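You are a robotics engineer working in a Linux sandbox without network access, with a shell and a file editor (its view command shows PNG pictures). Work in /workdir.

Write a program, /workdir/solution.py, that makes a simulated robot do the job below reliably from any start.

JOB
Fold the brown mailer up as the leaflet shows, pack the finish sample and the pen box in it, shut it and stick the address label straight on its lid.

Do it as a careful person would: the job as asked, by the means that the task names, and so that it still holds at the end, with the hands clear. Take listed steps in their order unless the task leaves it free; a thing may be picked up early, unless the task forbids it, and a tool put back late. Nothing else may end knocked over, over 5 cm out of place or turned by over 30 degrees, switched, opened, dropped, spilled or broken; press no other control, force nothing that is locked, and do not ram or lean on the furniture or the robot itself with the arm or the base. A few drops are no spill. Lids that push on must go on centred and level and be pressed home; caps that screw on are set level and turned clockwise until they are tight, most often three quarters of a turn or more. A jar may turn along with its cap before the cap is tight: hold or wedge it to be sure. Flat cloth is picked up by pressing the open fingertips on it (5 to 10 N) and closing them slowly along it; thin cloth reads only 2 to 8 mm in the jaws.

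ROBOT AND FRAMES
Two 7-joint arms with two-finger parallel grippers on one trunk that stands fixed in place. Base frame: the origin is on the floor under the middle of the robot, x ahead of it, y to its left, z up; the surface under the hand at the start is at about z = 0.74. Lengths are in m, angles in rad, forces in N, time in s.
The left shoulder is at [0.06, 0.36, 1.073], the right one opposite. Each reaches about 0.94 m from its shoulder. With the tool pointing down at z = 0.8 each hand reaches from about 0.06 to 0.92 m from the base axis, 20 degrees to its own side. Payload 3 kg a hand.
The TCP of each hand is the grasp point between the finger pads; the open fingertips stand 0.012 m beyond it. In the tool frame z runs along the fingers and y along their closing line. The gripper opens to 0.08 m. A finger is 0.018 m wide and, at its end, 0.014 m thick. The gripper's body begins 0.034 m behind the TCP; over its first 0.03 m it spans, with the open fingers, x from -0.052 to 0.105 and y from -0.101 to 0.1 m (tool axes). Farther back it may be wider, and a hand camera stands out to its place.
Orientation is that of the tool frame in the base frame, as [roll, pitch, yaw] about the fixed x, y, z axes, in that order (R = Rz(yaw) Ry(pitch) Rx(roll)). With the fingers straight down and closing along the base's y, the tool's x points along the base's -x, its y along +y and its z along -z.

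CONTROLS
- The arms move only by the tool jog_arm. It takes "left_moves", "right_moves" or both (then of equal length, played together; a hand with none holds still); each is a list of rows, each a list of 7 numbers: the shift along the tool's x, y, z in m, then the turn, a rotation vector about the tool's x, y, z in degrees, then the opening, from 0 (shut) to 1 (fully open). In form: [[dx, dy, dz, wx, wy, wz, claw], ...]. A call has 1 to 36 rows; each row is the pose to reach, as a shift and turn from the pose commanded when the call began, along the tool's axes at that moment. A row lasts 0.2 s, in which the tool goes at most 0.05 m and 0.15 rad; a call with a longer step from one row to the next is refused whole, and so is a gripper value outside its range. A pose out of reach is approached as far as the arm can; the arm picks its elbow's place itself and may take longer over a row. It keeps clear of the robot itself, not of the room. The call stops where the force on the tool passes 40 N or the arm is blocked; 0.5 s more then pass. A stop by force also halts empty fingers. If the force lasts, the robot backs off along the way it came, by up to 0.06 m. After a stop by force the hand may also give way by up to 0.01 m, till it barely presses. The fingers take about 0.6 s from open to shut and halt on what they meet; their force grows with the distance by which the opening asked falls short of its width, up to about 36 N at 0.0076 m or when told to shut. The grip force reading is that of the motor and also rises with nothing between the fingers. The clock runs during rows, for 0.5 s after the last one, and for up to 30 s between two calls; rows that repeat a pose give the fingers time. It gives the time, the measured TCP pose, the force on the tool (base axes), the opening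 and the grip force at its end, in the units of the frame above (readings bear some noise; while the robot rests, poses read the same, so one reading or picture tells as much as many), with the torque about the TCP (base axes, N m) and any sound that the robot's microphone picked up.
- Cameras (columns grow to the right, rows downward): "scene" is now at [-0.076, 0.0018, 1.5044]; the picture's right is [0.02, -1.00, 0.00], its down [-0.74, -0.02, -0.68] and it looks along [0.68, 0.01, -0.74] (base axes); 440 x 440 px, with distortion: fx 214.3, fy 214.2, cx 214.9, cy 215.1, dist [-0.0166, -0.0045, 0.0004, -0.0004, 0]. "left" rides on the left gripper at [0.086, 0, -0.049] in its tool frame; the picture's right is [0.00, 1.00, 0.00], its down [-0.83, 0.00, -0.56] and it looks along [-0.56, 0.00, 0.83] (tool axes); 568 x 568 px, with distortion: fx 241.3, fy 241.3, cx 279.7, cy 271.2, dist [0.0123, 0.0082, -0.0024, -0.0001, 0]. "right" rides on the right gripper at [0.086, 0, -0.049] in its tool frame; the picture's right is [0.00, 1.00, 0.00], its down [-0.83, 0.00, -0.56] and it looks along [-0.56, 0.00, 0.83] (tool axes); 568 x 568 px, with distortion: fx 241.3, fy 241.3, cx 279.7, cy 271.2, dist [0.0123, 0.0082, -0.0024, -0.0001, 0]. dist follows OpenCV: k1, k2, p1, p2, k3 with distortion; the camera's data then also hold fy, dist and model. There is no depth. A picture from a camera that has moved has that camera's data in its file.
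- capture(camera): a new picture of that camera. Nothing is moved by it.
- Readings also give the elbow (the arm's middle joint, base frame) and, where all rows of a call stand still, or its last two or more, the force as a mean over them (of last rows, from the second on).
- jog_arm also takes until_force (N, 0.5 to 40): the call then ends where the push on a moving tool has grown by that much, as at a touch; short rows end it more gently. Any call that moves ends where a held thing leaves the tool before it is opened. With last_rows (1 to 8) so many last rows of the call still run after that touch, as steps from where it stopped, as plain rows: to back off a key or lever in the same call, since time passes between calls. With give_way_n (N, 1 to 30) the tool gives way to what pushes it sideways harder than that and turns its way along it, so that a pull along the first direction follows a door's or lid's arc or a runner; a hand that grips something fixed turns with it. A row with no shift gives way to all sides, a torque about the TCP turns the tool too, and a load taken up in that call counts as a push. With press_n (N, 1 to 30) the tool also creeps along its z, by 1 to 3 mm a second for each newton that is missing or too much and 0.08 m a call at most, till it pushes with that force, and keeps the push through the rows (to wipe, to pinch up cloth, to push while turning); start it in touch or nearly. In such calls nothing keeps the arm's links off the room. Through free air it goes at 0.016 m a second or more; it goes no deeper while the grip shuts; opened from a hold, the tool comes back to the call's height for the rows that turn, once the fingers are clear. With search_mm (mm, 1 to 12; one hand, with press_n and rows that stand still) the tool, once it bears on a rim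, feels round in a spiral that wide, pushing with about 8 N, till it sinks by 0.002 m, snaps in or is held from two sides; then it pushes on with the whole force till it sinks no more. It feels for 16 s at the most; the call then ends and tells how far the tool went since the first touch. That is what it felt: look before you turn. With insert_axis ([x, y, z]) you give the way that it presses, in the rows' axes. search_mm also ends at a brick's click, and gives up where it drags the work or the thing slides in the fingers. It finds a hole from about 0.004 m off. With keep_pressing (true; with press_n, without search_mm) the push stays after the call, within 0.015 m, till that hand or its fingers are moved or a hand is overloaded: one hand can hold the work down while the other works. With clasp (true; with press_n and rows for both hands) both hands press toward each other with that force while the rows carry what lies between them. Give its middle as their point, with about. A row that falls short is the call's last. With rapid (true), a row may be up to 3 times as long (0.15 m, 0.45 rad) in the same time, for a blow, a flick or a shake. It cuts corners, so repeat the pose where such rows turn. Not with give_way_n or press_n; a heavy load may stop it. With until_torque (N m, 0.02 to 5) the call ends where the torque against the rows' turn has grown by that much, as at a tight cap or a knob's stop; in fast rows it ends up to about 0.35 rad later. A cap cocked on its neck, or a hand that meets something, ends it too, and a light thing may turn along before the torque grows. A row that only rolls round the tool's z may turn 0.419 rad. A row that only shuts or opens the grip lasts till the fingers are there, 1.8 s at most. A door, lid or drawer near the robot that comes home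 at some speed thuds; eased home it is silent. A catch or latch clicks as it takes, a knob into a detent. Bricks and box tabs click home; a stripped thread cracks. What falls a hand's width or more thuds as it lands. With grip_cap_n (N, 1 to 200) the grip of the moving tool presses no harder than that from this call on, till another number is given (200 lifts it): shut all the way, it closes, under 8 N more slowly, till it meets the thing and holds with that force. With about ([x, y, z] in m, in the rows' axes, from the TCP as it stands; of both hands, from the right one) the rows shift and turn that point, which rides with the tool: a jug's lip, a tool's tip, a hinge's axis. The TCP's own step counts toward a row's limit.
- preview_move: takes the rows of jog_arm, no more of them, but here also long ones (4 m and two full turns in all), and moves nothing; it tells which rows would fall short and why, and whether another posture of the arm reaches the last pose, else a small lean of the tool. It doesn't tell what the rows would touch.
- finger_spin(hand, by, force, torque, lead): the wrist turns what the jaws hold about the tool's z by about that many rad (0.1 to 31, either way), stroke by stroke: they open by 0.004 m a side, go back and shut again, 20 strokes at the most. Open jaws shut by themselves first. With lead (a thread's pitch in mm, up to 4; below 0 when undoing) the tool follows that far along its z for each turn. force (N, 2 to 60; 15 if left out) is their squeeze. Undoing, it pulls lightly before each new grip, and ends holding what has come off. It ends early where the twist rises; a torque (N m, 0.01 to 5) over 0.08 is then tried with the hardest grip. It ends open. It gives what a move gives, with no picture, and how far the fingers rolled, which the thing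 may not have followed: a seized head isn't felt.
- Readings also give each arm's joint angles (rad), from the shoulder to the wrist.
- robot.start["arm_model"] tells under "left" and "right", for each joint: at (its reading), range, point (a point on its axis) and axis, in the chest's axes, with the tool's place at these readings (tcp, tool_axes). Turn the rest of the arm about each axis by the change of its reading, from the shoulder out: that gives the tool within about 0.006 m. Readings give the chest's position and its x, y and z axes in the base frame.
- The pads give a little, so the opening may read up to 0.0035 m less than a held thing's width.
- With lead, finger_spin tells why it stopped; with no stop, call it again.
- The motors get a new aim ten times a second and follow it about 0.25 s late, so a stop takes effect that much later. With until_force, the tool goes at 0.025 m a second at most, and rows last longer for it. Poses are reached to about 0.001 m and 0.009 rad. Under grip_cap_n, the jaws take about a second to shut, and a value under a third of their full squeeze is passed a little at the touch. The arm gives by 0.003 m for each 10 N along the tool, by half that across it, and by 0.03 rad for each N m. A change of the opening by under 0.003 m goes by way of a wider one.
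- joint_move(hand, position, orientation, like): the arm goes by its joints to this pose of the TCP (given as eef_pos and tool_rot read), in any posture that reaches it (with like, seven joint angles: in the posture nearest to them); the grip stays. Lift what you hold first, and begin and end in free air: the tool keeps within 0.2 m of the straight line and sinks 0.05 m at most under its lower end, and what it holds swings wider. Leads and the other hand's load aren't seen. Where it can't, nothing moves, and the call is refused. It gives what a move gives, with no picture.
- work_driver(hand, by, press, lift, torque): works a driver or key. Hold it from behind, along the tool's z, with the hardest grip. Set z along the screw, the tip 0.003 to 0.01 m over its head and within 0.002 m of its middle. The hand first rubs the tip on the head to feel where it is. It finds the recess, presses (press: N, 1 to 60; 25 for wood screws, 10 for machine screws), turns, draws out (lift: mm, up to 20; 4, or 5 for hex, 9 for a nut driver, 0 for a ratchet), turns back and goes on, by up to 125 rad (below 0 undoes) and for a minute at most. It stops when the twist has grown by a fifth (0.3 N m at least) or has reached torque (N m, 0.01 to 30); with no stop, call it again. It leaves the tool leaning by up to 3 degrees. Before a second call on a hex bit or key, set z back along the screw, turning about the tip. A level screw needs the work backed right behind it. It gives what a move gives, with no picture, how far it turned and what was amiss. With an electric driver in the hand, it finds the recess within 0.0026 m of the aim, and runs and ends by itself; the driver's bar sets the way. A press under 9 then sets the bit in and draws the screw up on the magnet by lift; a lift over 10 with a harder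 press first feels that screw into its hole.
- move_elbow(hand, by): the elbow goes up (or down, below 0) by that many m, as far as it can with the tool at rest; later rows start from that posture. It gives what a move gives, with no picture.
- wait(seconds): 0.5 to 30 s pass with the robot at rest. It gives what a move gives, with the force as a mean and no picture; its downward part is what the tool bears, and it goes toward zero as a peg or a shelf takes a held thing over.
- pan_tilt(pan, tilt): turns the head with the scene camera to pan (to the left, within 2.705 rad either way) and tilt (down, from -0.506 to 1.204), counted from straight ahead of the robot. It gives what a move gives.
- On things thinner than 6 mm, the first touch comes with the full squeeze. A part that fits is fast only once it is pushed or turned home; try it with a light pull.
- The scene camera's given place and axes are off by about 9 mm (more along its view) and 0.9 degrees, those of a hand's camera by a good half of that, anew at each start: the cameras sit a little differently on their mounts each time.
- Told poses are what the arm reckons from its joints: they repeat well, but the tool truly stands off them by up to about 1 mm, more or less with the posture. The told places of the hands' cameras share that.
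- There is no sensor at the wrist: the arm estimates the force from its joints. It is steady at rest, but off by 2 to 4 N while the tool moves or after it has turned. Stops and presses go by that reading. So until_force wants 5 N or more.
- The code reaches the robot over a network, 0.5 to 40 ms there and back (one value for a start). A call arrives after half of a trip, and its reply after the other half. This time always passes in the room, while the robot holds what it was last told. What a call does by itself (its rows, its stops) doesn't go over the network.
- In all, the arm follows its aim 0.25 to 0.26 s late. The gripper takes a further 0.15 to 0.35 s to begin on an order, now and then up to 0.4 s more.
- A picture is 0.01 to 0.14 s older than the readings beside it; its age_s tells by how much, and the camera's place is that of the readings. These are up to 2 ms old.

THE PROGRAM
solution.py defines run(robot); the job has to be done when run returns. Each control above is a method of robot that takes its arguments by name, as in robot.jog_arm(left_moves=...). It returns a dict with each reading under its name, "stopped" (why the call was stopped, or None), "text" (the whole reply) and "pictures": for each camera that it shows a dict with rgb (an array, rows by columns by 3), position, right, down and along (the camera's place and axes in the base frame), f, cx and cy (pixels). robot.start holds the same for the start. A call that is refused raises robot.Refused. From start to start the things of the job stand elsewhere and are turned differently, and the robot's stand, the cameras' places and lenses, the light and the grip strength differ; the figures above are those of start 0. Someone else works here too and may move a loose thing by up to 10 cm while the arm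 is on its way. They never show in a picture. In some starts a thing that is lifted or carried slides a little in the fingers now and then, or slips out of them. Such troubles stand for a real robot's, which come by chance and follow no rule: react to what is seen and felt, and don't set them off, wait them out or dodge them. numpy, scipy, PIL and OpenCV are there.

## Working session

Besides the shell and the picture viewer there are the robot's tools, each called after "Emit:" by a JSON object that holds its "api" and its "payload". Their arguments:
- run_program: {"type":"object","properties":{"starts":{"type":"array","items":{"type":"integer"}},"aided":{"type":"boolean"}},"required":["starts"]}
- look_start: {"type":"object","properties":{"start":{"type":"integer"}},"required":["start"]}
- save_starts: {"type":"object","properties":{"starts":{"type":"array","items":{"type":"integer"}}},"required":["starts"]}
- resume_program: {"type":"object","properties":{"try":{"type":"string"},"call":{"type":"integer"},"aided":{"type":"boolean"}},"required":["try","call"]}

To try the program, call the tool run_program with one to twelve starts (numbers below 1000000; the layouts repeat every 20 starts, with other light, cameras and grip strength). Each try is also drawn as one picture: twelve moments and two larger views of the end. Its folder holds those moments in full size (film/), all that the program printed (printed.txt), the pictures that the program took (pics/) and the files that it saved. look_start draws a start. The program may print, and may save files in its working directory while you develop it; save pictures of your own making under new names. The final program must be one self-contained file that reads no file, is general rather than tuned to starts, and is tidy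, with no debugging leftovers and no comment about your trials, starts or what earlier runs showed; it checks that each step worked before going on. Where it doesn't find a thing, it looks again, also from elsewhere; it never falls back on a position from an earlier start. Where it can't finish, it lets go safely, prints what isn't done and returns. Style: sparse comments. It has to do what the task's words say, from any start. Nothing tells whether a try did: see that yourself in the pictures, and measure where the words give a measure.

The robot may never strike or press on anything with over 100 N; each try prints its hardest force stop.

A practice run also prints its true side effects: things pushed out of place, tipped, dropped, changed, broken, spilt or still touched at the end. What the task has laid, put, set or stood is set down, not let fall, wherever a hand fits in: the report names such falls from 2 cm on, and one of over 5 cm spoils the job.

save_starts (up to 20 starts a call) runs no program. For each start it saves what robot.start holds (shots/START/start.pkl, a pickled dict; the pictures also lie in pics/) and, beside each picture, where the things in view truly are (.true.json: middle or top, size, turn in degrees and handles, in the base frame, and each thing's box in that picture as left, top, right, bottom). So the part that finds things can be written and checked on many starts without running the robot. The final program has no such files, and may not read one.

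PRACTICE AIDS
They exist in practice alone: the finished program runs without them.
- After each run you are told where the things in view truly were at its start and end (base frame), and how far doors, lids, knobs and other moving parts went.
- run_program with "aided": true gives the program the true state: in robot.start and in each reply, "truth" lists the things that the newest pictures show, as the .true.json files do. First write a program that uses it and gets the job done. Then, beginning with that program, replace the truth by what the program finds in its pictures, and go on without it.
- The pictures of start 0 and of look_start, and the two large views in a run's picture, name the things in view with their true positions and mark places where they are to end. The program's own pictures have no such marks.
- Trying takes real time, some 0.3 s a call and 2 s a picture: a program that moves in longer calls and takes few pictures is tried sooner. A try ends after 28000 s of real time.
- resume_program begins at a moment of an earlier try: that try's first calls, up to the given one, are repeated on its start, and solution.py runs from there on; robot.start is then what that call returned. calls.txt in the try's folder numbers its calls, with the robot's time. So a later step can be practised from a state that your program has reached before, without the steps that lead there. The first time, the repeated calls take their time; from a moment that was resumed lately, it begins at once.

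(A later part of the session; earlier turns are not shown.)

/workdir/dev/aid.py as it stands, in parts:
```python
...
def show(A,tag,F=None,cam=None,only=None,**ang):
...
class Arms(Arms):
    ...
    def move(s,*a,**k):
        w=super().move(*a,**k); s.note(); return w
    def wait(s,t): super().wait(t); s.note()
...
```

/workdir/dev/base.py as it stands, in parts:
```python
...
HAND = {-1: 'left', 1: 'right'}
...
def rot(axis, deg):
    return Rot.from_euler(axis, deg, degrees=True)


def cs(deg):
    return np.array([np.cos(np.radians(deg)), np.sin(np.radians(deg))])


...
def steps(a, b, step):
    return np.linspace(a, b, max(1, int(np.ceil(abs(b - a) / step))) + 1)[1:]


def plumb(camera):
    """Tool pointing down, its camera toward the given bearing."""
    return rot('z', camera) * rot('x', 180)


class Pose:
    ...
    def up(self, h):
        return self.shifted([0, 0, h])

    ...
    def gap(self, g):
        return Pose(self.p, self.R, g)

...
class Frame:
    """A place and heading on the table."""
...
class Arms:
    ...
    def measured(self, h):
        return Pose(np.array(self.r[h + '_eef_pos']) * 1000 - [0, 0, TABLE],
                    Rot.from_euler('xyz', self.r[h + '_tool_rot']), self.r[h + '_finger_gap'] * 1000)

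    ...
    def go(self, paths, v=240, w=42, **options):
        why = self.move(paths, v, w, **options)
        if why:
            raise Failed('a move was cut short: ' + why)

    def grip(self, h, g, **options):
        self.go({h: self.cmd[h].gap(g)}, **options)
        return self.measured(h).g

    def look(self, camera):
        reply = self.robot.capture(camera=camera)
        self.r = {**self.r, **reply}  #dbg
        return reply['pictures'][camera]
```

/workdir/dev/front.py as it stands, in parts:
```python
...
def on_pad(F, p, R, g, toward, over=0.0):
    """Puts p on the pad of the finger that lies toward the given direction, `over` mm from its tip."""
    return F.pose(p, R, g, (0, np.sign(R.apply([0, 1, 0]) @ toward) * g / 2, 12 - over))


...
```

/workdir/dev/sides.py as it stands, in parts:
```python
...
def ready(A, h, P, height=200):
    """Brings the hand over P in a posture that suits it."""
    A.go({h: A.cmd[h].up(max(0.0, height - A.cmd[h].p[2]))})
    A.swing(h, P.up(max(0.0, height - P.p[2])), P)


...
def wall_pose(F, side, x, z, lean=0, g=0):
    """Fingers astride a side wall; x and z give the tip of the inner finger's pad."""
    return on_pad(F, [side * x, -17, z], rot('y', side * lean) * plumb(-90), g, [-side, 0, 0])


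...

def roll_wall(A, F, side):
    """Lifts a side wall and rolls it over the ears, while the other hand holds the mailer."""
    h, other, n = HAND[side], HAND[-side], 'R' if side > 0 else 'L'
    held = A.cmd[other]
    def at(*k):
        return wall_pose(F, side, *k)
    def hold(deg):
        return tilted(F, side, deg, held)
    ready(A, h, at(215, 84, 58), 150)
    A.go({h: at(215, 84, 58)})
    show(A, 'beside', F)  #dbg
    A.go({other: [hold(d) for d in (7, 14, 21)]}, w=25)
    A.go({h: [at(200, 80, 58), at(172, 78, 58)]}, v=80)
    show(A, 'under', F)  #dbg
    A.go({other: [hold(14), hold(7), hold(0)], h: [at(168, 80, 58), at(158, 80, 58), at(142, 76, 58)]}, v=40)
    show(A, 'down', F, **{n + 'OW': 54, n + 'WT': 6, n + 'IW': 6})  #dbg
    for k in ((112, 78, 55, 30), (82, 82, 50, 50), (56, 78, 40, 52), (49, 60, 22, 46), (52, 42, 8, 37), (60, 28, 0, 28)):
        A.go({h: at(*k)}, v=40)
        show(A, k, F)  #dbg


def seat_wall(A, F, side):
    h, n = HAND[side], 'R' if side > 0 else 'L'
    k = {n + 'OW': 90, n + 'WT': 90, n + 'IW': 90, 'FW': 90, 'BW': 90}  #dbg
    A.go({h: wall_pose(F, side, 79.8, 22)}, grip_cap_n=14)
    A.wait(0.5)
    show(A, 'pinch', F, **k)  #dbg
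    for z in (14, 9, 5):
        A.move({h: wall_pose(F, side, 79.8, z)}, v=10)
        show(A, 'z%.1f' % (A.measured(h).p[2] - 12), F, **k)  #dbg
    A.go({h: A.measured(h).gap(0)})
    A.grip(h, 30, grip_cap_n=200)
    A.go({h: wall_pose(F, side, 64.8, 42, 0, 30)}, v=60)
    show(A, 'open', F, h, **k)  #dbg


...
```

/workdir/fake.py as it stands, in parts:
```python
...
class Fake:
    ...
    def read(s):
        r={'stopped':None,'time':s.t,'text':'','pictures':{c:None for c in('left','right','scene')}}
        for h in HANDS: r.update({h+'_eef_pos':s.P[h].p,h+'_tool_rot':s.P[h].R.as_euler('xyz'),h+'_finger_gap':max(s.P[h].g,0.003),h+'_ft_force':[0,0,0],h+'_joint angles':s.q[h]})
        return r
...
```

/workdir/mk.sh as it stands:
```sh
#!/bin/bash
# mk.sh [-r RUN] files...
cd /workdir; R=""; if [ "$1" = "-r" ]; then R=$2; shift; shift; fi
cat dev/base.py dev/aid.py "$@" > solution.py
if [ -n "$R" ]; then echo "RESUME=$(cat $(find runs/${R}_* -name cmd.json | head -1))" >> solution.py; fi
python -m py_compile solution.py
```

Emit:
{"api": "resume_program", "payload": {"try": "047_start16", "call": 32, "aided": true}}

```text
start 16: the program ran to its end; ended at 115 s after 38 calls; force stops 0; side effects: parcel front is still touched; picture: runs/048_start16/film.png
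truly, at the start (base frame, m): brown mailer middle [0.455, 0.114, 0.741], turned -66.0 degrees; finish sample middle [0.369, 0.372, 0.748], turned 56.0 degrees; brown mailer inside top [0.458, 0.116, 0.743], turned -66.0 degrees; pen box middle [0.522, 0.359, 0.748], turned -124.0 degrees; address label middle [0.426, -0.245, 0.815], turned -100.0 degrees; leaflet middle [0.815, 0.008, 0.873], turned -94.0 degrees; brown mailer left lid wing middle [0.563, 0.265, 0.741], turned to 0.0 degrees (shut 90.0, open 0.0); brown mailer left back ear middle [0.485, 0.24, 0.741], turned to 0.0 degrees (shut 90.0, open 0.0); brown mailer right inner wall middle [0.528, -0.048, 0.741], turned to -0.0 degrees (shut 90.0, open 0.0); brown mailer left inner wall middle [0.382, 0.276, 0.741], turned to -0.0 degrees (shut 90.0, open 0.0); brown mailer right back ear middle [0.569, 0.053, 0.741], turned to 0.0 degrees (shut 90.0, open 0.0); brown mailer right wall top middle [0.514, -0.019, 0.741], turned to -0.0 degrees (shut 90.0, open 0.0); brown mailer right lid wing middle [0.64, 0.094, 0.741], turned to 0.0 degrees (shut 90.0, open 0.0); brown mailer left wall top middle [0.395, 0.247, 0.741], turned to -0.0 degrees (shut 90.0, open 0.0); brown mailer right outer wall middle [0.501, 0.011, 0.741], turned to -0.0 degrees (shut 90.0, open 0.0); brown mailer left outer wall middle [0.408, 0.217, 0.741], turned to -0.0 degrees (shut 90.0, open 0.0)
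truly, at the end (base frame, m): brown mailer middle [0.428, 0.126, 0.742], turned -90.0 degrees; finish sample middle [0.6, 0.481, 0.748], turned 56.0 degrees; brown mailer inside top [0.432, 0.126, 0.743], turned -90.0 degrees; pen box middle [0.68, 0.401, 0.748], turned -124.0 degrees; address label middle [0.426, -0.245, 0.815], turned -100.0 degrees; brown mailer left front ear middle [0.399, 0.206, 0.769], turned to 90.1 degrees (shut 90.0, open 0.0); brown mailer right front ear middle [0.377, 0.024, 0.77], turned to 0.4 degrees (shut 90.0, open 0.0); brown mailer left outer wall middle [0.428, 0.239, 0.742], turned to 0.6 degrees (shut 90.0, open 0.0); brown mailer front wall middle [0.377, 0.126, 0.771], turned to 90.7 degrees (shut 90.0, open 0.0); brown mailer left wall top middle [0.428, 0.272, 0.742], turned to 3.9 degrees (shut 90.0, open 0.0); brown mailer right outer wall middle [0.428, 0.013, 0.742], turned to 0.6 degrees (shut 90.0, open 0.0); brown mailer left back ear middle [0.508, 0.228, 0.742], turned to 1.3 degrees (shut 90.0, open 0.0); brown mailer left inner wall middle [0.428, 0.304, 0.745], turned to 0.4 degrees (shut 90.0, open 0.0); brown mailer right wall top middle [0.428, -0.02, 0.742], turned to 1.2 degrees (shut 90.0, open 0.0); brown mailer back wall middle [0.509, 0.126, 0.742], turned to -0.0 degrees (shut 90.0, open 0.0); brown mailer right inner wall middle [0.428, -0.052, 0.744], turned to 1.3 degrees (shut 90.0, open 0.0)
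truly, parts that move: brown mailer left lid wing turns from 90 (shut) to 0 (open) degrees: 0 at the start, 0 to 0.4 on the way, 0.4 at the end; brown mailer left back ear turns from 90 (shut) to 0 (open) degrees: 0 at the start, 0 to 1.4 on the way, 1.3 at the end; brown mailer right inner wall turns from 90 (shut) to 0 (open) degrees: -0 at the start, -0 to 3 on the way, 1.3 at the end; brown mailer left inner wall turns from 90 (shut) to 0 (open) degrees: -0 at the start, -0 to 15.7 on the way, 0.4 at the end; brown mailer right back ear turns from 90 (shut) to 0 (open) degrees: 0 at the start, 0 to 1.4 on the way, 1.3 at the end; brown mailer right wall top turns from 90 (shut) to 0 (open) degrees: -0 at the start, -0 to 8 on the way, 1.2 at the end; brown mailer right lid wing turns from 90 (shut) to 0 (open) degrees: 0 at the start, 0 to 0 on the way, 0 at the end; brown mailer left wall top turns from 90 (shut) to 0 (open) degrees: -0 at the start, -0 to 21 on the way, 3.9 at the end
carried t=69 M(-1 -3 1) 0/0 FW=88 l(1 2 -1|0.0) r(2 -3 12|2.6) q[-2.1,0.5,2.0,2.8,-0.7,0.7,-0.9] [0.6,0.6,0.1,1.9,-2.5,-0.3,1.6]
over t=75 M(-1 -2 1) 0/0  l(0 -3 2|0.0) r(0 -3 11|2.6) q[-0.4,0.0,0.2,2.6,1.1,1.1,0.6] [0.6,0.6,0.1,1.9,-2.5,-0.3,1.6]
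behind t=76 M(-1 -2 1) 0/0  l(-3 -1 2|72.3) r(3 -3 11|2.6)
half t=78 M(-1 -1 1) 0/0 LFE=24 l(-4 -4 0|72.3) r(2 -2 11|2.6)
round t=79 M(-1 -1 2) 0/0 LFE=81 l(-3 1 0|72.3) r(2 -2 11|2.6)
in t=81 M(-1 -1 1) 0/0 LFE=139 l(-5 0 2|72.6) r(4 -1 11|2.6)
pinch t=84 M(0 0 2) -1/0 LFE=172 l(-1 -4 1|4.3) r(-1 0 12|2.6)
free t=86 M(-1 -1 2) 0/0 LFE=96 l(-1 1 2|72.3) r(1 -2 12|2.6)
beside t=92 M(-1 -1 1) 0/0 FW=90 [0.0 0.6 -0.0] l(-2 2 2|0.0) r(-2 -1 12|2.6) q[-0.2,0.3,-0.1,2.6,1.1,1.2,-1.3] [0.6,0.7,0.1,1.9,-2.5,-0.4,1.6]
under t=95 M(16 -3 17) 1/6 FW=87 [8.6 21.0 15.7] l(-6 0 0|0.0) r(2 -2 0|2.6)
down t=97 M(-1 -1 1) 0/0 FW=90 [0.6 3.9 0.4] l(-4 1 0|0.0) r(4 0 12|2.6)
(112, 78, 55, 30) t=99 M(-1 -1 1) 0/0  [0.6 3.9 0.4] l(-3 1 0|30.4) r(3 0 13|2.6)
(82, 82, 50, 50) t=100 M(-1 -1 1) 0/0  [0.6 3.9 0.4] l(-2 0 0|50.5) r(3 -1 12|2.6)
(56, 78, 40, 52) t=102 M(-1 -1 1) 0/0  [0.6 3.9 0.4] l(-3 2 0|52.5) r(4 -1 12|2.6)
(49, 60, 22, 46) t=104 M(-1 -1 1) 0/0  [0.6 3.9 0.4] l(-1 0 1|45.5) r(1 0 12|2.6)
(52, 42, 8, 37) t=105 M(-1 -1 1) 0/0  [0.6 3.9 0.4] l(-2 0 -1|37.6) r(3 0 12|2.6)
(60, 28, 0, 28) t=106 M(-1 -1 2) 0/0  [0.6 3.9 0.4] l(-3 1 2|27.4) r(1 -1 11|2.6)
pinch t=109 M(-1 -1 2) 0/0 BW=0 FW=90 LFE=90 [0.6 3.9 0.4] l(-1 0 -1|2.6) r(2 -1 11|2.6)
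z19.4 t=110 M(-1 -1 1) 0/0 BW=0 FW=93 [0.6 3.9 0.4] l(-4 -1 16|2.6) r(2 4 11|2.6)
z15.4 t=111 M(0 -2 1) 0/0 BW=0 FW=93 [0.6 3.9 0.4] l(-6 -1 18|2.6) r(1 2 10|2.6)
z10.9 t=112 M(0 -2 1) 0/0 BW=0 FW=93 [0.6 3.9 0.4] l(-6 2 18|2.6) r(1 2 11|2.6)
open t=115 M(-1 -2 2) 0/0 BW=0 FW=91 [0.6 3.9 0.4] l(-1 1 -2|29.7) r(0 -3 11|2.6)
```

```bash
cd /workdir && grep -n ' 9[0-3]\.' runs/048_start16/calls.txt | tr '\n' ';'
cat > dev/e4.py <<'E'
def tilted(F,side,deg,P): return P.up(deg*5)
def trial(robot):
    A=Arms(robot); G=Frame(429,126,-90)
    A.go({'right':A.cmd['right'].up(4)})
    FINE.extend(['LOW','LWT','LIW'])
    roll_wall(A,G,-1); seat_wall(A,G,-1)
E
./mk.sh -r 048 dev/front.py dev/sides.py dev/e4.py
```

```text
51:51 91.0 s joint_move;52:52 92.4 s jog_arm;
```

Emit:
{"api": "resume_program", "payload": {"try": "048_start16", "call": 52, "aided": true}}

```text
start 16: the program ran to its end; ended at 119 s after 22 calls; force stops 0; side effects: parcel front is still touched; picture: runs/049_start16/film.png
truly, at the start (base frame, m): brown mailer middle [0.455, 0.114, 0.741], turned -66.0 degrees; finish sample middle [0.369, 0.372, 0.748], turned 56.0 degrees; brown mailer inside top [0.458, 0.116, 0.743], turned -66.0 degrees; pen box middle [0.522, 0.359, 0.748], turned -124.0 degrees; address label middle [0.426, -0.245, 0.815], turned -100.0 degrees; leaflet middle [0.815, 0.008, 0.873], turned -94.0 degrees; brown mailer left lid wing middle [0.563, 0.265, 0.741], turned to 0.0 degrees (shut 90.0, open 0.0); brown mailer left back ear middle [0.485, 0.24, 0.741], turned to 0.0 degrees (shut 90.0, open 0.0); brown mailer right inner wall middle [0.528, -0.048, 0.741], turned to -0.0 degrees (shut 90.0, open 0.0); brown mailer left inner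 wall middle [0.382, 0.276, 0.741], turned to -0.0 degrees (shut 90.0, open 0.0); brown mailer right back ear middle [0.569, 0.053, 0.741], turned to 0.0 degrees (shut 90.0, open 0.0); brown mailer right wall top middle [0.514, -0.019, 0.741], turned to -0.0 degrees (shut 90.0, open 0.0); brown mailer right lid wing middle [0.64, 0.094, 0.741], turned to 0.0 degrees (shut 90.0, open 0.0); brown mailer left wall top middle [0.395, 0.247, 0.741], turned to -0.0 degrees (shut 90.0, open 0.0); brown mailer right outer wall middle [0.501, 0.011, 0.741], turned to -0.0 degrees (shut 90.0, open 0.0); brown mailer left outer wall middle [0.408, 0.217, 0.741], turned to -0.0 degrees (shut 90.0, open 0.0)
truly, at the end (base frame, m): brown mailer middle [0.428, 0.126, 0.742], turned -90.0 degrees; finish sample middle [0.6, 0.481, 0.748], turned 56.0 degrees; brown mailer inside top [0.432, 0.126, 0.743], turned -90.0 degrees; pen box middle [0.68, 0.401, 0.748], turned -124.0 degrees; address label middle [0.426, -0.245, 0.815], turned -100.0 degrees; brown mailer left front ear middle [0.399, 0.205, 0.769], turned to 89.5 degrees (shut 90.0, open 0.0); brown mailer right front ear middle [0.377, 0.023, 0.77], turned to 0.3 degrees (shut 90.0, open 0.0); brown mailer left outer wall middle [0.427, 0.239, 0.742], turned to 0.6 degrees (shut 90.0, open 0.0); brown mailer front wall middle [0.377, 0.125, 0.771], turned to 90.3 degrees (shut 90.0, open 0.0); brown mailer left wall top middle [0.427, 0.271, 0.743], turned to 12.5 degrees (shut 90.0, open 0.0); brown mailer right outer wall middle [0.429, 0.013, 0.742], turned to 0.3 degrees (shut 90.0, open 0.0); brown mailer left inner wall middle [0.427, 0.301, 0.755], turned to 10.8 degrees (shut 90.0, open 0.0); brown mailer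 left back ear middle [0.507, 0.228, 0.742], turned to 1.3 degrees (shut 90.0, open 0.0); brown mailer right wall top middle [0.429, -0.02, 0.742], turned to 0.5 degrees (shut 90.0, open 0.0); brown mailer back wall middle [0.509, 0.126, 0.742], turned to 0.0 degrees (shut 90.0, open 0.0); brown mailer right inner wall middle [0.429, -0.052, 0.742], turned to -0.0 degrees (shut 90.0, open 0.0)
truly, parts that move: brown mailer left lid wing turns from 90 (shut) to 0 (open) degrees: 0 at the start, 0 to 0.7 on the way, 0.7 at the end; brown mailer left back ear turns from 90 (shut) to 0 (open) degrees: 0 at the start, 0 to 1.4 on the way, 1.3 at the end; brown mailer right inner wall turns from 90 (shut) to 0 (open) degrees: -0 at the start, -0 to -0 on the way, -0 at the end; brown mailer left inner wall turns from 90 (shut) to 0 (open) degrees: -0 at the start, -0 to 31.9 on the way, 10.8 at the end; brown mailer right back ear turns from 90 (shut) to 0 (open) degrees: 0 at the start, 0 to 0.1 on the way, 0.1 at the end; brown mailer right wall top turns from 90 (shut) to 0 (open) degrees: -0 at the start, -0 to 0.5 on the way, 0.5 at the end; brown mailer right lid wing turns from 90 (shut) to 0 (open) degrees: 0 at the start, 0 to 0 on the way, 0 at the end; brown mailer left wall top turns from 90 (shut) to 0 (open) degrees: -0 at the start, -0 to 34.9 on the way, 12.5 at the end
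beside t=96 M(0 -1 1) 0/0 FW=90 LFE=96 [0.0 0.6 -0.0] l(-2 0 2|0.0) r(-1 0 5|2.6) q[-0.3,0.3,-0.0,2.6,1.1,1.1,-1.3] [0.6,0.7,0.1,1.9,-2.5,-0.4,1.6]
under t=98 M(18 -7 77) 3/23 BW=3 FW=75 [-0.9 34.9 25.1] l(-6 2 0|0.0) r(3 -3 1|2.6)
down t=101 M(1 0 1) 0/0 BW=0 FW=90 [0.8 12.8 7.5] l(-4 1 0|0.0) r(1 -1 4|2.6)
(112, 78, 55, 30) t=102 M(1 0 1) 0/0  [0.8 12.8 7.5] l(-3 0 2|30.4) r(1 -1 5|2.6)
(82, 82, 50, 50) t=104 M(5 -1 2) 0/0  [-0.1 16.6 15.6] l(-16 1 8|50.5) r(10 -1 4|2.6)
(56, 78, 40, 52) t=106 M(5 -1 1) 0/0  [-0.2 23.7 31.9] l(-16 0 14|52.5) r(11 -2 5|2.6)
(49, 60, 22, 46) t=107 M(1 -1 2) 0/0  [0.0 12.5 10.8] l(0 -1 -1|45.5) r(1 -1 3|2.6)
(52, 42, 8, 37) t=109 M(0 -1 1) 0/0  [0.0 12.5 10.8] l(-1 0 0|37.6) r(0 -1 4|2.6)
(60, 28, 0, 28) t=110 M(0 -1 2) 0/0  [0.0 12.5 10.8] l(-2 0 0|27.4) r(-1 -1 3|2.6)
pinch t=112 M(0 -1 2) 0/0 BW=0 FW=90 LFE=90 [0.0 12.5 10.8] l(0 2 1|2.6) r(-2 -1 3|2.6)
z19.5 t=114 M(1 -2 1) 0/0 BW=0 FW=93 [0.5 12.5 10.8] l(-1 0 16|3.0) r(-3 2 2|2.6)
z14.9 t=115 M(1 -2 1) 0/0 BW=0 FW=93 [0.6 12.5 10.8] l(0 1 17|3.0) r(-3 1 3|2.6)
z11.1 t=116 M(1 -2 1) -1/0 BW=0 FW=93 [0.6 12.5 10.8] l(0 2 16|3.0) r(-3 1 4|2.6)
open t=118 M(0 -1 2) 0/0 BW=0 FW=90 [0.6 12.5 10.8] l(1 1 -1|29.7) r(-1 -1 4|2.6)
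```

```bash
cd /workdir && ls runs/049_start16/film runs/049_start16/pics; cat mont.py; tail -24 runs/049_start16/calls.txt | tr '\n' ';'
```

```text
runs/049_start16/film:
00_58s.png
01_64s.png
02_69s.png
03_76s.png
04_81s.png
05_86s.png
06_92s.png
07_98s.png
08_104s.png
09_110s.png
10_116s.png
11_119s.png

runs/049_start16/pics:
096_left.json
096_left.png
import sys,glob
from PIL import Image,ImageDraw
def mont(f,cols=3,size=568,out='pics/a.png'):
    rows=(len(f)+cols-1)//cols
    W=Image.new('RGB',(size*cols,size*rows))
    for i,x in enumerate(f):
        im=Image.open(x)
        if 'scene' not in x and '/pics/' in x: im=im.rotate(180)
        im=im.resize((size,size),Image.LANCZOS); ImageDraw.Draw(im).text((4,4),x.split('/')[-1],fill=(255,255,0))
        W.paste(im,((i%cols)*size,(i//cols)*size))
    W.save(out)
if __name__=='__main__':
    f=sorted(glob.glob(f'runs/{sys.argv[1]}*/pics/*.png')); f=[x for x in f if '/000_' not in x]
    print(len(f))
    if len(sys.argv)>2: f=eval('f[%s]'%sys.argv[2])
    mont(f,int(sys.argv[3]) if len(sys.argv)>3 else 3,int(sys.argv[4]) if len(sys.argv)>4 else 568, sys.argv[5] if len(sys.argv)>5 else 'pics/a.png')
51 90.5 s joint_move;52 92.0 s jog_arm;53 92.7 s jog_arm;54 93.6 s jog_arm;55 94.7 s joint_move;56 95.5 s jog_arm;57 96.7 s jog_arm;58 97.8 s jog_arm;59 101.3 s jog_arm;60 102.4 s jog_arm;61 103.5 s jog_arm;62 105.7 s jog_arm;63 107.3 s jog_arm;64 108.7 s jog_arm;65 110.1 s jog_arm;66 111.3 s jog_arm;67 112.3 s wait;68 113.6 s jog_arm;69 114.7 s jog_arm;70 115.6 s jog_arm;71 116.3 s jog_arm;72 117.4 s jog_arm;73 118.5 s jog_arm;74 118.5 s capture;
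```

View /workdir/runs/049_start16/film.png

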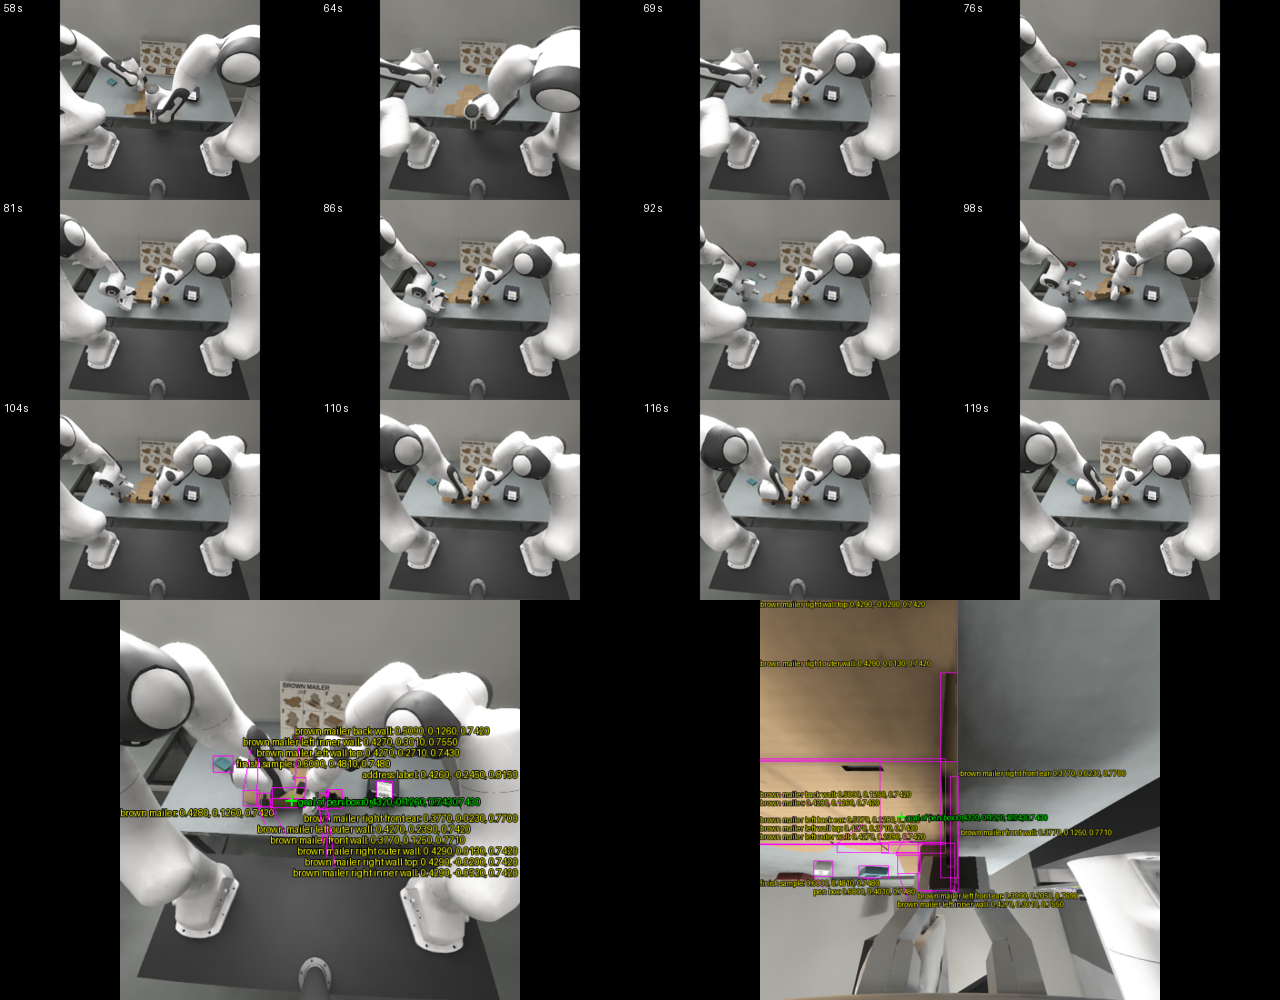

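```bash
cd /workdir && python - <<'E'
s=open('dev/sides.py').read()
a=s.index("def roll_wall"); b=s.index("def seat_wall")
s=s[:a]+'''def raise_wall(A, F, side):
    """Tips the mailer with the other hand, so that a finger gets under the side wall, and bends that up."""
    h, other, n = HAND[side], HAND[-side], 'R' if side > 0 else 'L'
    held = A.cmd[other]
    def under(x, z, lean=50, g=78):
        return on_pad(F, [side * x, -17, z], rot('y', side * lean) * plumb(-90), g, [side, 0, 0])
    def hold(deg):
        return tilted(F, side, deg, held)
    ready(A, h, under(222, 25), 150)
    A.go({h: under(222, 25)})
    show(A, 'beside', F)  #dbg
    A.go({other: [hold(6), hold(12)]}, w=25)
    A.go({h: under(184, 25)}, v=80)
    show(A, 'under', F)  #dbg
    A.go({other: [hold(6), hold(0)], h: [under(*[83, 0] + 102 * cs(a)) for a in (25, 40)]}, v=60, w=25)
    show(A, 'down', F, **{n + 'OW': 40})  #dbg
    A.go({h: [under(*[83, 0] + 104 * cs(a)) for a in steps(40, 92, 10)]}, v=80)
    show(A, 'up', F, **{n + 'OW': 90})  #dbg
    A.go({h: [under(*[83, 0] + 104 * cs(a)) for a in steps(92, 42, 15)] + [under(205, 75)]})
    A.go({h: wall_pose(F, side, 205, 74, 55)})
    show(A, 'off', F, **{n + 'OW': 45})  #dbg


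def roll_wall(A, F, side):
    """Rolls a side wall over the ears, while the other hand holds the mailer."""
    h = HAND[side]
    for k in ((142, 76, 55), (112, 78, 55, 30), (82, 82, 50, 50), (68, 80, 45, 52), (56, 76, 40, 52), (52, 68, 30, 50), (49, 60, 22, 46), (50, 50, 15, 42), (52, 42, 8, 37), (60, 28, 0, 28)):
        A.go({h: wall_pose(F, side, *k)}, v=40)
        show(A, k, F)  #dbg


'''+s[b:]
open('dev/sides.py','w').write(s)
E
cat > dev/e4.py <<'E'
def tilted(F,side,deg,P): return P.up(deg*5.5)
def trial(robot):
    A=Arms(robot); G=Frame(428.5,126,-90)
    A.go({'right':A.cmd['right'].up(4)})
    FINE.extend(['LOW','LWT','LIW'])
    raise_wall(A,G,-1); roll_wall(A,G,-1); seat_wall(A,G,-1)
E
./mk.sh -r 048 dev/front.py dev/sides.py dev/e4.py
```

```text
(no output)
```

Emit:
{"api": "resume_program", "payload": {"try": "048_start16", "call": 52, "aided": true}}

```text
start 16: the program ran to its end; ended at 126 s after 29 calls; force stops 0; side effects: parcel front is still touched; parcel left front ear is still touched; parcel left inner is still touched; picture: runs/050_start16/film.png
truly, at the start (base frame, m): brown mailer middle [0.455, 0.114, 0.741], turned -66.0 degrees; finish sample middle [0.369, 0.372, 0.748], turned 56.0 degrees; brown mailer inside top [0.458, 0.116, 0.743], turned -66.0 degrees; pen box middle [0.522, 0.359, 0.748], turned -124.0 degrees; address label middle [0.426, -0.245, 0.815], turned -100.0 degrees; leaflet middle [0.815, 0.008, 0.873], turned -94.0 degrees; brown mailer left lid wing middle [0.563, 0.265, 0.741], turned to 0.0 degrees (shut 90.0, open 0.0); brown mailer left back ear middle [0.485, 0.24, 0.741], turned to 0.0 degrees (shut 90.0, open 0.0); brown mailer right inner wall middle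 [0.528, -0.048, 0.741], turned to -0.0 degrees (shut 90.0, open 0.0); brown mailer left inner wall middle [0.382, 0.276, 0.741], turned to -0.0 degrees (shut 90.0, open 0.0); brown mailer right back ear middle [0.569, 0.053, 0.741], turned to 0.0 degrees (shut 90.0, open 0.0); brown mailer right wall top middle [0.514, -0.019, 0.741], turned to -0.0 degrees (shut 90.0, open 0.0); brown mailer right lid wing middle [0.64, 0.094, 0.741], turned to 0.0 degrees (shut 90.0, open 0.0); brown mailer left wall top middle [0.395, 0.247, 0.741], turned to -0.0 degrees (shut 90.0, open 0.0); brown mailer right outer wall middle [0.501, 0.011, 0.741], turned to -0.0 degrees (shut 90.0, open 0.0); brown mailer left outer wall middle [0.408, 0.217, 0.741], turned to -0.0 degrees (shut 90.0, open 0.0)
truly, at the end (base frame, m): brown mailer middle [0.428, 0.126, 0.742], turned -90.0 degrees; finish sample middle [0.6, 0.481, 0.748], turned 56.0 degrees; brown mailer inside top [0.432, 0.126, 0.743], turned -90.0 degrees; pen box middle [0.68, 0.401, 0.748], turned -124.0 degrees; address label middle [0.426, -0.245, 0.815], turned -100.0 degrees; brown mailer left inner wall middle [0.428, 0.234, 0.776], turned to 41.1 degrees (shut 90.0, open 0.0); brown mailer left front ear middle [0.391, 0.188, 0.77], turned to 138.6 degrees (shut 90.0, open 0.0); brown mailer right front ear middle [0.378, 0.023, 0.77], turned to 0.3 degrees (shut 90.0, open 0.0); brown mailer left outer wall middle [0.428, 0.237, 0.751], turned to 19.2 degrees (shut 90.0, open 0.0); brown mailer front wall middle [0.377, 0.125, 0.771], turned to 89.9 degrees (shut 90.0, open 0.0); brown mailer left wall top middle [0.427, 0.263, 0.764], turned to 100.8 degrees (shut 90.0, open 0.0); brown mailer right outer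 wall middle [0.429, 0.013, 0.742], turned to 0.4 degrees (shut 90.0, open 0.0); brown mailer left back ear middle [0.507, 0.229, 0.742], turned to 0.4 degrees (shut 90.0, open 0.0); brown mailer right wall top middle [0.43, -0.02, 0.742], turned to 0.4 degrees (shut 90.0, open 0.0); brown mailer back wall middle [0.51, 0.126, 0.742], turned to 0.0 degrees (shut 90.0, open 0.0); brown mailer right inner wall middle [0.43, -0.052, 0.742], turned to -0.0 degrees (shut 90.0, open 0.0)
truly, parts that move: brown mailer left lid wing turns from 90 (shut) to 0 (open) degrees: 0 at the start, 0 to 0 on the way, 0 at the end; brown mailer left back ear turns from 90 (shut) to 0 (open) degrees: 0 at the start, 0 to 0.4 on the way, 0.4 at the end; brown mailer right inner wall turns from 90 (shut) to 0 (open) degrees: -0 at the start, -0 to -0 on the way, -0 at the end; brown mailer left inner wall turns from 90 (shut) to 0 (open) degrees: -0 at the start, -0 to 64.8 on the way, 41.1 at the end; brown mailer right back ear turns from 90 (shut) to 0 (open) degrees: 0 at the start, 0 to 0.5 on the way, 0.5 at the end; brown mailer right wall top turns from 90 (shut) to 0 (open) degrees: -0 at the start, -0 to 0.5 on the way, 0.4 at the end; brown mailer right lid wing turns from 90 (shut) to 0 (open) degrees: 0 at the start, 0 to 0 on the way, 0 at the end; brown mailer left wall top turns from 90 (shut) to 0 (open) degrees: -0 at the start, -0 to 134.5 on the way, 100.8 at the end
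beside t=96 M(0 0 2) 0/0 FW=90 LFE=96 [0.0 0.6 -0.0] l(-1 0 2|77.5) r(-2 -1 5|2.6) q[-0.3,0.3,0.0,2.6,1.2,0.9,-1.3] [0.6,0.7,0.1,1.9,-2.5,-0.4,1.6]
under t=98 M(0 -2 53) 0/15 FW=75 [0.0 0.6 -0.0] l(-3 0 -1|77.5) r(-1 -1 1|2.6)
down t=99 M(0 0 2) 0/0 FW=90 [34.7 6.5 5.5] l(-1 1 -3|77.5) r(1 0 5|2.6)
up t=101 M(1 0 2) 0/0  [88.2 5.8 5.0] l(-3 1 -1|77.5) r(0 -1 4|2.6)
off t=104 M(0 0 2) 0/0  [40.2 1.3 1.4] l(-2 1 0|0.0) r(0 0 3|2.6)
(142, 76, 55) t=106 M(2 1 1) 0/0  [20.9 28.4 45.9] l(-5 1 3|0.0) r(4 0 3|2.6)
(112, 78, 55, 30) t=108 M(1 1 1) 0/0  [32.7 25.5 64.8] l(-3 -2 1|30.4) r(2 0 3|2.6)
(82, 82, 50, 50) t=109 M(4 1 1) -1/0 LFE=99 [25.8 94.9 34.9] l(-11 0 6|50.5) r(7 -1 4|2.6)
(68, 80, 45, 52) t=110 M(5 1 2) -1/0 LFE=149 [31.0 115.7 18.4] l(-15 1 9|52.8) r(10 -2 4|2.6)
(56, 76, 40, 52) t=111 M(2 1 2) 0/0  [28.9 117.0 37.4] l(-6 -2 4|52.1) r(4 -1 2|2.6)
(52, 68, 30, 50) t=113 M(0 0 2) 0/0 LFE=141 [26.0 109.2 44.8] l(-1 2 1|50.2) r(-2 -1 3|2.6)
(49, 60, 22, 46) t=114 M(0 0 1) 0/0  [25.8 108.5 44.9] l(-1 0 0|46.2) r(-1 -1 4|2.6)
(50, 50, 15, 42) t=115 M(0 0 2) 0/0  [25.5 108.1 44.9] l(-1 0 -1|42.2) r(-1 -1 3|2.6)
(52, 42, 8, 37) t=116 M(0 0 1) 0/0 LFE=143 [26.7 104.6 44.2] l(0 2 4|37.6) r(-1 -1 4|2.6)
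(60, 28, 0, 28) t=117 M(0 -2 1) 0/0 FW=93 LFE=134 [21.1 103.2 46.0] l(0 3 24|29.0) r(-1 2 4|2.6)
pinch t=120 M(0 0 1) 1/0 BW=0 FW=90 LFE=130 [20.3 117.2 51.3] l(0 2 2|0.0) r(0 -2 4|2.6)
z14.6 t=121 M(0 0 1) 1/0 BW=0 FW=90 LFE=134 [22.2 126.1 52.4] l(1 3 2|0.0) r(1 -1 5|2.6)
z10.2 t=122 M(0 0 1) 1/0 BW=0 FW=90 [14.2 131.4 49.9] l(-1 1 5|0.0) r(0 -1 5|2.6)
z6.8 t=123 M(0 0 1) 1/0 BW=0 FW=90 [3.1 134.5 47.2] l(-2 1 7|0.0) r(1 0 4|2.6)
open t=126 M(0 0 2) 0/0 BW=0 FW=90 LFE=139 [19.2 100.8 41.1] l(0 2 -3|30.0) r(0 0 4|2.6)
```

```bash
cd /workdir && python - <<'E'
s=open('dev/sides.py').read()
s=s.replace("""    A.go({h: [under(*[83, 0] + 104 * cs(a)) for a in steps(92, 42, 15)] + [under(205, 75)]})
    A.go({h: wall_pose(F, side, 205, 74, 55)})
""","""    for a in (120, 150, 175, 190):
        A.go({h: [under(*[83, 61] + 46 * cs(b), 40, 50) for b in (a - 15, a)]}, v=60)
        show(A, a, F)  #dbg
    A.go({h: [under(55, 100, 45, 50), under(110, 125, 50, 50), wall_pose(F, side, 170, 125, 50)]})
    A.go({h: wall_pose(F, side, 170, 84, 50)})
""")
s=s.replace("((142, 76, 55), (112, 78, 55, 30), (82, 82, 50, 50), (68, 80, 45, 52),","((112, 86, 50, 30), (82, 88, 45, 52), (68, 84, 45, 52),")
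open('dev/sides.py','w').write(s)
E
./mk.sh -r 048 dev/front.py dev/sides.py dev/e4.py
```

```text
(no output)
```

Emit:
{"api": "resume_program", "payload": {"try": "048_start16", "call": 52, "aided": true}}

```text
start 16: the program ran to its end; ended at 128 s after 32 calls; force stops 0; side effects: parcel front is still touched; parcel left inner is still touched; picture: runs/051_start16/film.png
truly, at the start (base frame, m): brown mailer middle [0.455, 0.114, 0.741], turned -66.0 degrees; finish sample middle [0.369, 0.372, 0.748], turned 56.0 degrees; brown mailer inside top [0.458, 0.116, 0.743], turned -66.0 degrees; pen box middle [0.522, 0.359, 0.748], turned -124.0 degrees; address label middle [0.426, -0.245, 0.815], turned -100.0 degrees; leaflet middle [0.815, 0.008, 0.873], turned -94.0 degrees; brown mailer left lid wing middle [0.563, 0.265, 0.741], turned to 0.0 degrees (shut 90.0, open 0.0); brown mailer left back ear middle [0.485, 0.24, 0.741], turned to 0.0 degrees (shut 90.0, open 0.0); brown mailer right inner wall middle [0.528, -0.048, 0.741], turned to -0.0 degrees (shut 90.0, open 0.0); brown mailer left inner wall middle [0.382, 0.276, 0.741], turned to -0.0 degrees (shut 90.0, open 0.0); brown mailer right back ear middle [0.569, 0.053, 0.741], turned to 0.0 degrees (shut 90.0, open 0.0); brown mailer right wall top middle [0.514, -0.019, 0.741], turned to -0.0 degrees (shut 90.0, open 0.0); brown mailer right lid wing middle [0.64, 0.094, 0.741], turned to 0.0 degrees (shut 90.0, open 0.0); brown mailer left wall top middle [0.395, 0.247, 0.741], turned to -0.0 degrees (shut 90.0, open 0.0); brown mailer right outer wall middle [0.501, 0.011, 0.741], turned to -0.0 degrees (shut 90.0, open 0.0); brown mailer left outer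 wall middle [0.408, 0.217, 0.741], turned to -0.0 degrees (shut 90.0, open 0.0)
truly, at the end (base frame, m): brown mailer middle [0.428, 0.126, 0.742], turned -89.0 degrees; finish sample middle [0.6, 0.481, 0.748], turned 56.0 degrees; brown mailer inside top [0.432, 0.126, 0.743], turned -89.0 degrees; pen box middle [0.68, 0.401, 0.748], turned -124.0 degrees; address label middle [0.426, -0.245, 0.815], turned -100.0 degrees; brown mailer left wall top middle [0.427, 0.208, 0.801], turned to 81.3 degrees (shut 90.0, open 0.0); brown mailer left inner wall middle [0.427, 0.189, 0.778], turned to 67.5 degrees (shut 90.0, open 0.0); brown mailer left front ear middle [0.398, 0.206, 0.77], turned to 89.3 degrees (shut 90.0, open 0.0); brown mailer left outer wall middle [0.427, 0.211, 0.771], turned to 87.7 degrees (shut 90.0, open 0.0); brown mailer right front ear middle [0.377, 0.023, 0.77], turned to 0.3 degrees (shut 90.0, open 0.0); brown mailer front wall middle [0.376, 0.126, 0.771], turned to 89.9 degrees (shut 90.0, open 0.0); brown mailer right outer wall middle [0.429, 0.013, 0.742], turned to 0.4 degrees (shut 90.0, open 0.0); brown mailer left back ear middle [0.506, 0.23, 0.742], turned to 0.4 degrees (shut 90.0, open 0.0); brown mailer right wall top middle [0.429, -0.02, 0.742], turned to 0.4 degrees (shut 90.0, open 0.0); brown mailer back wall middle [0.509, 0.127, 0.742], turned to 0.0 degrees (shut 90.0, open 0.0); brown mailer right inner wall middle [0.43, -0.051, 0.742], turned to -0.0 degrees (shut 90.0, open 0.0)
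truly, parts that move: brown mailer left lid wing turns from 90 (shut) to 0 (open) degrees: 0 at the start, 0 to 0 on the way, 0 at the end; brown mailer left back ear turns from 90 (shut) to 0 (open) degrees: 0 at the start, 0 to 0.4 on the way, 0.4 at the end; brown mailer right inner wall turns from 90 (shut) to 0 (open) degrees: -0 at the start, -0 to -0 on the way, -0 at the end; brown mailer left inner wall turns from 90 (shut) to 0 (open) degrees: -0 at the start, -0 to 74.3 on the way, 67.5 at the end; brown mailer right back ear turns from 90 (shut) to 0 (open) degrees: 0 at the start, 0 to 0.4 on the way, 0.4 at the end; brown mailer right wall top turns from 90 (shut) to 0 (open) degrees: -0 at the start, -0 to 0.5 on the way, 0.4 at the end; brown mailer right lid wing turns from 90 (shut) to 0 (open) degrees: 0 at the start, 0 to 0 on the way, 0 at the end; brown mailer left wall top turns from 90 (shut) to 0 (open) degrees: -0 at the start, -0 to 100 on the way, 81.3 at the end
beside t=96 M(0 0 2) 0/0 FW=90 LFE=96 [0.0 0.6 -0.0] l(-1 0 2|77.5) r(-2 -1 5|2.6) q[-0.3,0.3,0.0,2.6,1.2,0.9,-1.3] [0.6,0.7,0.1,1.9,-2.5,-0.4,1.6]
under t=98 M(0 0 54) 0/15 FW=75 [0.0 0.6 -0.0] l(-3 0 -1|77.5) r(0 0 1|2.6)
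down t=99 M(0 0 2) 0/0 FW=90 [35.0 6.2 5.3] l(-1 1 -2|77.5) r(-1 0 4|2.6)
up t=101 M(1 -1 1) 0/0  [88.2 5.9 5.0] l(-3 2 -1|77.5) r(0 -1 2|2.6)
120 t=102 M(1 -1 2) 0/0  [90.6 17.6 12.8] l(-4 0 0|49.8) r(2 -1 2|2.6)
150 t=104 M(1 -1 2) 0/0  [90.6 52.8 12.1] l(-4 0 4|49.5) r(0 0 2|2.6)
175 t=105 M(1 -1 1) 0/0  [90.6 91.8 8.9] l(-3 -2 1|49.5) r(2 -1 2|2.6)
190 t=106 M(1 -1 1) 0/0  [90.7 100.0 20.4] l(-3 0 5|49.2) r(2 0 1|2.6)
off t=108 M(1 -1 1) 0/0 LFE=93 [49.3 49.6 6.3] l(-2 -1 1|0.0) r(1 -1 3|2.6)
(112, 86, 50, 30) t=110 M(1 -1 1) 0/0  [50.6 54.6 6.4] l(-4 0 2|29.7) r(0 0 1|2.6)
(82, 88, 45, 52) t=111 M(1 -1 2) 0/0  [61.8 64.0 7.7] l(-4 0 0|51.5) r(-1 0 2|2.6)
(68, 84, 45, 52) t=112 M(1 -1 2) 0/0  [68.9 68.4 8.2] l(-4 0 1|51.5) r(0 -1 1|2.6)
(56, 76, 40, 52) t=113 M(1 -1 1) 0/0  [74.9 75.5 9.2] l(-3 0 0|51.5) r(-1 -1 2|2.6)
(52, 68, 30, 50) t=114 M(1 -1 1) 0/0  [75.3 83.8 11.3] l(-2 -1 2|49.8) r(-1 -1 3|2.6)
(49, 60, 22, 46) t=116 M(1 -1 1) 0/0  [80.0 90.7 11.9] l(-3 2 0|45.9) r(0 0 2|2.6)
(50, 50, 15, 42) t=117 M(1 -1 1) 0/0  [81.1 75.8 41.6] l(-2 1 6|42.2) r(-2 0 4|2.6)
(52, 42, 8, 37) t=118 M(0 0 1) 0/0  [84.3 66.3 64.2] l(0 1 4|37.3) r(-2 0 2|2.6)
(60, 28, 0, 28) t=120 M(0 0 2) 1/0 LFE=89 [88.6 90.5 64.3] l(1 2 2|28.7) r(-2 -1 3|2.6)
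pinch t=122 M(-2 0 1) 1/0 BW=0 FW=90 [89.0 92.7 69.9] l(9 0 4|20.5) r(-8 1 2|2.6)
z22.8 t=123 M(-2 0 1) 1/0 BW=0 FW=90 [89.0 92.6 70.1] l(6 -5 22|21.1) r(-9 1 2|2.6)
z19.6 t=124 M(-2 0 1) 1/0 BW=0 FW=90 [89.0 92.6 70.1] l(7 -5 28|21.8) r(-7 1 2|2.6)
z15.3 t=126 M(-2 0 1) 1/0 BW=0 FW=90 [89.0 92.4 70.4] l(8 -2 28|23.1) r(-7 1 2|2.6)
open t=128 M(0 0 2) 1/0 BW=0 FW=90 [87.7 81.3 67.5] l(3 0 -1|30.7) r(-2 0 2|2.6)
```

```bash
cd /workdir && tail -3 runs/051_start16/calls.txt
cat > dev/e4.py <<'E'
def trial(robot):
    A=Arms(robot); G=Frame(428.5,126,-90); h='left'
    FINE.extend(['LOW','LWT','LIW'])
    def at(*k): return wall_pose(G,-1,*k)
    def sh(t): show(A,'%s z%.1f f%.0f'%(t,A.measured(h).p[2]-12,A.r[h+'_finger_force']),G)
    A.go({h:at(56,26,0,40)}); sh('low')
    for k in ((62,28,0,26),(67,31,0,20),(71,34,0,14),(76,37,0,8)):
        A.go({h:at(*k)},v=15); sh(k)
    A.go({h:at(79.8,37)},grip_cap_n=14); A.wait(0.5); sh('pinch')
    for z in (30,22,15,11,7):
        A.move({h:at(79.8,z)},v=10); sh(z)
    A.go({h: A.measured(h).gap(0)})
    A.grip(h, 40, grip_cap_n=200); sh('open')
    A.grip(h, 80); sh('wide'); A.look('left')
E
./mk.sh -r 051 dev/front.py dev/sides.py dev/e4.py
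```

```text
82 127.1 s jog_arm
83 128.2 s jog_arm
84 128.2 s capture
```

Emit:
{"api": "resume_program", "payload": {"try": "051_start16", "call": 83, "aided": true}}

```text
start 16: the program ran to its end; ended at 145 s after 16 calls; force stops 0; side effects: parcel front is still touched; picture: runs/052_start16/film.png
truly, at the start (base frame, m): brown mailer middle [0.455, 0.114, 0.741], turned -66.0 degrees; finish sample middle [0.369, 0.372, 0.748], turned 56.0 degrees; brown mailer inside top [0.458, 0.116, 0.743], turned -66.0 degrees; pen box middle [0.522, 0.359, 0.748], turned -124.0 degrees; address label middle [0.426, -0.245, 0.815], turned -100.0 degrees; leaflet middle [0.815, 0.008, 0.873], turned -94.0 degrees; brown mailer left lid wing middle [0.563, 0.265, 0.741], turned to 0.0 degrees (shut 90.0, open 0.0); brown mailer left back ear middle [0.485, 0.24, 0.741], turned to 0.0 degrees (shut 90.0, open 0.0); brown mailer right inner wall middle [0.528, -0.048, 0.741], turned to -0.0 degrees (shut 90.0, open 0.0); brown mailer left inner wall middle [0.382, 0.276, 0.741], turned to -0.0 degrees (shut 90.0, open 0.0); brown mailer right back ear middle [0.569, 0.053, 0.741], turned to 0.0 degrees (shut 90.0, open 0.0); brown mailer right wall top middle [0.514, -0.019, 0.741], turned to -0.0 degrees (shut 90.0, open 0.0); brown mailer right lid wing middle [0.64, 0.094, 0.741], turned to 0.0 degrees (shut 90.0, open 0.0); brown mailer left wall top middle [0.395, 0.247, 0.741], turned to -0.0 degrees (shut 90.0, open 0.0); brown mailer right outer wall middle [0.501, 0.011, 0.741], turned to -0.0 degrees (shut 90.0, open 0.0); brown mailer left outer wall middle [0.408, 0.217, 0.741], turned to -0.0 degrees (shut 90.0, open 0.0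)
truly, at the end (base frame, m): brown mailer middle [0.428, 0.126, 0.741], turned -90.0 degrees; finish sample middle [0.6, 0.481, 0.748], turned 56.0 degrees; brown mailer inside top [0.432, 0.126, 0.743], turned -90.0 degrees; pen box middle [0.68, 0.401, 0.748], turned -124.0 degrees; address label middle [0.426, -0.245, 0.815], turned -100.0 degrees; brown mailer left front ear middle [0.399, 0.206, 0.77], turned to 89.4 degrees (shut 90.0, open 0.0); brown mailer left outer wall middle [0.428, 0.21, 0.771], turned to 89.5 degrees (shut 90.0, open 0.0); brown mailer left inner wall middle [0.428, 0.202, 0.772], turned to 91.7 degrees (shut 90.0, open 0.0); brown mailer left wall top middle [0.428, 0.206, 0.801], turned to 87.6 degrees (shut 90.0, open 0.0); brown mailer right front ear middle [0.378, 0.023, 0.77], turned to 0.3 degrees (shut 90.0, open 0.0); brown mailer front wall middle [0.377, 0.126, 0.771], turned to 89.8 degrees (shut 90.0, open 0.0); brown mailer right outer wall middle [0.429, 0.013, 0.742], turned to 0.8 degrees (shut 90.0, open 0.0); brown mailer left back ear middle [0.507, 0.229, 0.742], turned to 0.4 degrees (shut 90.0, open 0.0); brown mailer right wall top middle [0.429, -0.02, 0.742], turned to 0.4 degrees (shut 90.0, open 0.0); brown mailer back wall middle [0.51, 0.127, 0.742], turned to 0.0 degrees (shut 90.0, open 0.0); brown mailer right inner wall middle [0.43, -0.052, 0.743], turned to -0.0 degrees (shut 90.0, open 0.0)
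truly, parts that move: brown mailer left lid wing turns from 90 (shut) to 0 (open) degrees: 0 at the start, 0 to 0 on the way, 0 at the end; brown mailer left back ear turns from 90 (shut) to 0 (open) degrees: 0 at the start, 0 to 0.4 on the way, 0.4 at the end; brown mailer right inner wall turns from 90 (shut) to 0 (open) degrees: -0 at the start, -0 to -0 on the way, -0 at the end; brown mailer left inner wall turns from 90 (shut) to 0 (open) degrees: -0 at the start, -0 to 113.2 on the way, 91.7 at the end; brown mailer right back ear turns from 90 (shut) to 0 (open) degrees: 0 at the start, 0 to 0.4 on the way, 0.4 at the end; brown mailer right wall top turns from 90 (shut) to 0 (open) degrees: -0 at the start, -0 to 0.5 on the way, 0.4 at the end; brown mailer right lid wing turns from 90 (shut) to 0 (open) degrees: 0 at the start, 0 to 0 on the way, 0 at the end; brown mailer left wall top turns from 90 (shut) to 0 (open) degrees: -0 at the start, -0 to 100 on the way, 87.6 at the end
low z26.5 f1 t=129 M(0 0 2) 0/0 FW=90 LFE=89 [88.3 88.4 62.9] l(1 0 1|39.6) r(0 0 2|2.6)
(62, 28, 0, 26) z28.7 f1 t=131 M(0 0 2) 0/0  [88.6 87.2 70.5] l(0 1 0|25.7) r(-1 0 2|2.6)
(67, 31, 0, 20) z31.2 f1 t=132 M(-1 0 2) 1/0  [88.8 88.3 74.5] l(3 1 0|20.1) r(-2 0 2|2.6)
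(71, 34, 0, 14) z34.8 f10 t=133 M(-1 0 3) 1/1  [89.0 81.6 86.0] l(-2 2 -1|15.8) r(1 0 3|2.6)
(76, 37, 0, 8) z36.8 f7 t=135 M(-1 0 3) 0/1  [90.1 66.6 113.2] l(0 1 -2|9.2) r(0 0 3|2.6)
pinch z36.5 f14 t=137 M(-1 0 3) 0/1  [90.1 67.1 112.8] l(1 1 -1|9.2) r(0 0 4|2.6)
30 z34.0 f14 t=138 M(0 0 1) 0/0  [90.0 70.3 109.8] l(-1 -1 13|9.2) r(-2 0 3|2.6)
22 z28.2 f15 t=139 M(0 0 1) 0/0  [90.1 81.6 98.8] l(-1 1 18|9.2) r(-1 0 3|2.6) heard: click
15 z21.2 f15 t=141 M(0 0 1) 0/0  [89.9 84.6 95.9] l(-2 1 17|9.6) r(0 0 2|2.6)
11 z17.0 f15 t=141 M(0 0 1) 0/0  [89.9 85.9 94.6] l(-2 1 16|9.2) r(1 -1 2|2.6)
7 z15.7 f14 t=142 M(0 0 1) 0/0  [89.8 87.3 93.2] l(-4 1 23|9.2) r(0 -1 2|2.6)
open z15.8 f0 t=144 M(0 0 2) 0/0  [89.5 87.6 91.7] l(-1 1 1|40.3) r(1 0 2|2.6)
wide z15.9 f0 t=146 M(0 0 1) 0/0  [89.5 87.6 91.7] l(0 1 0|79.9) r(0 0 2|2.6)
```

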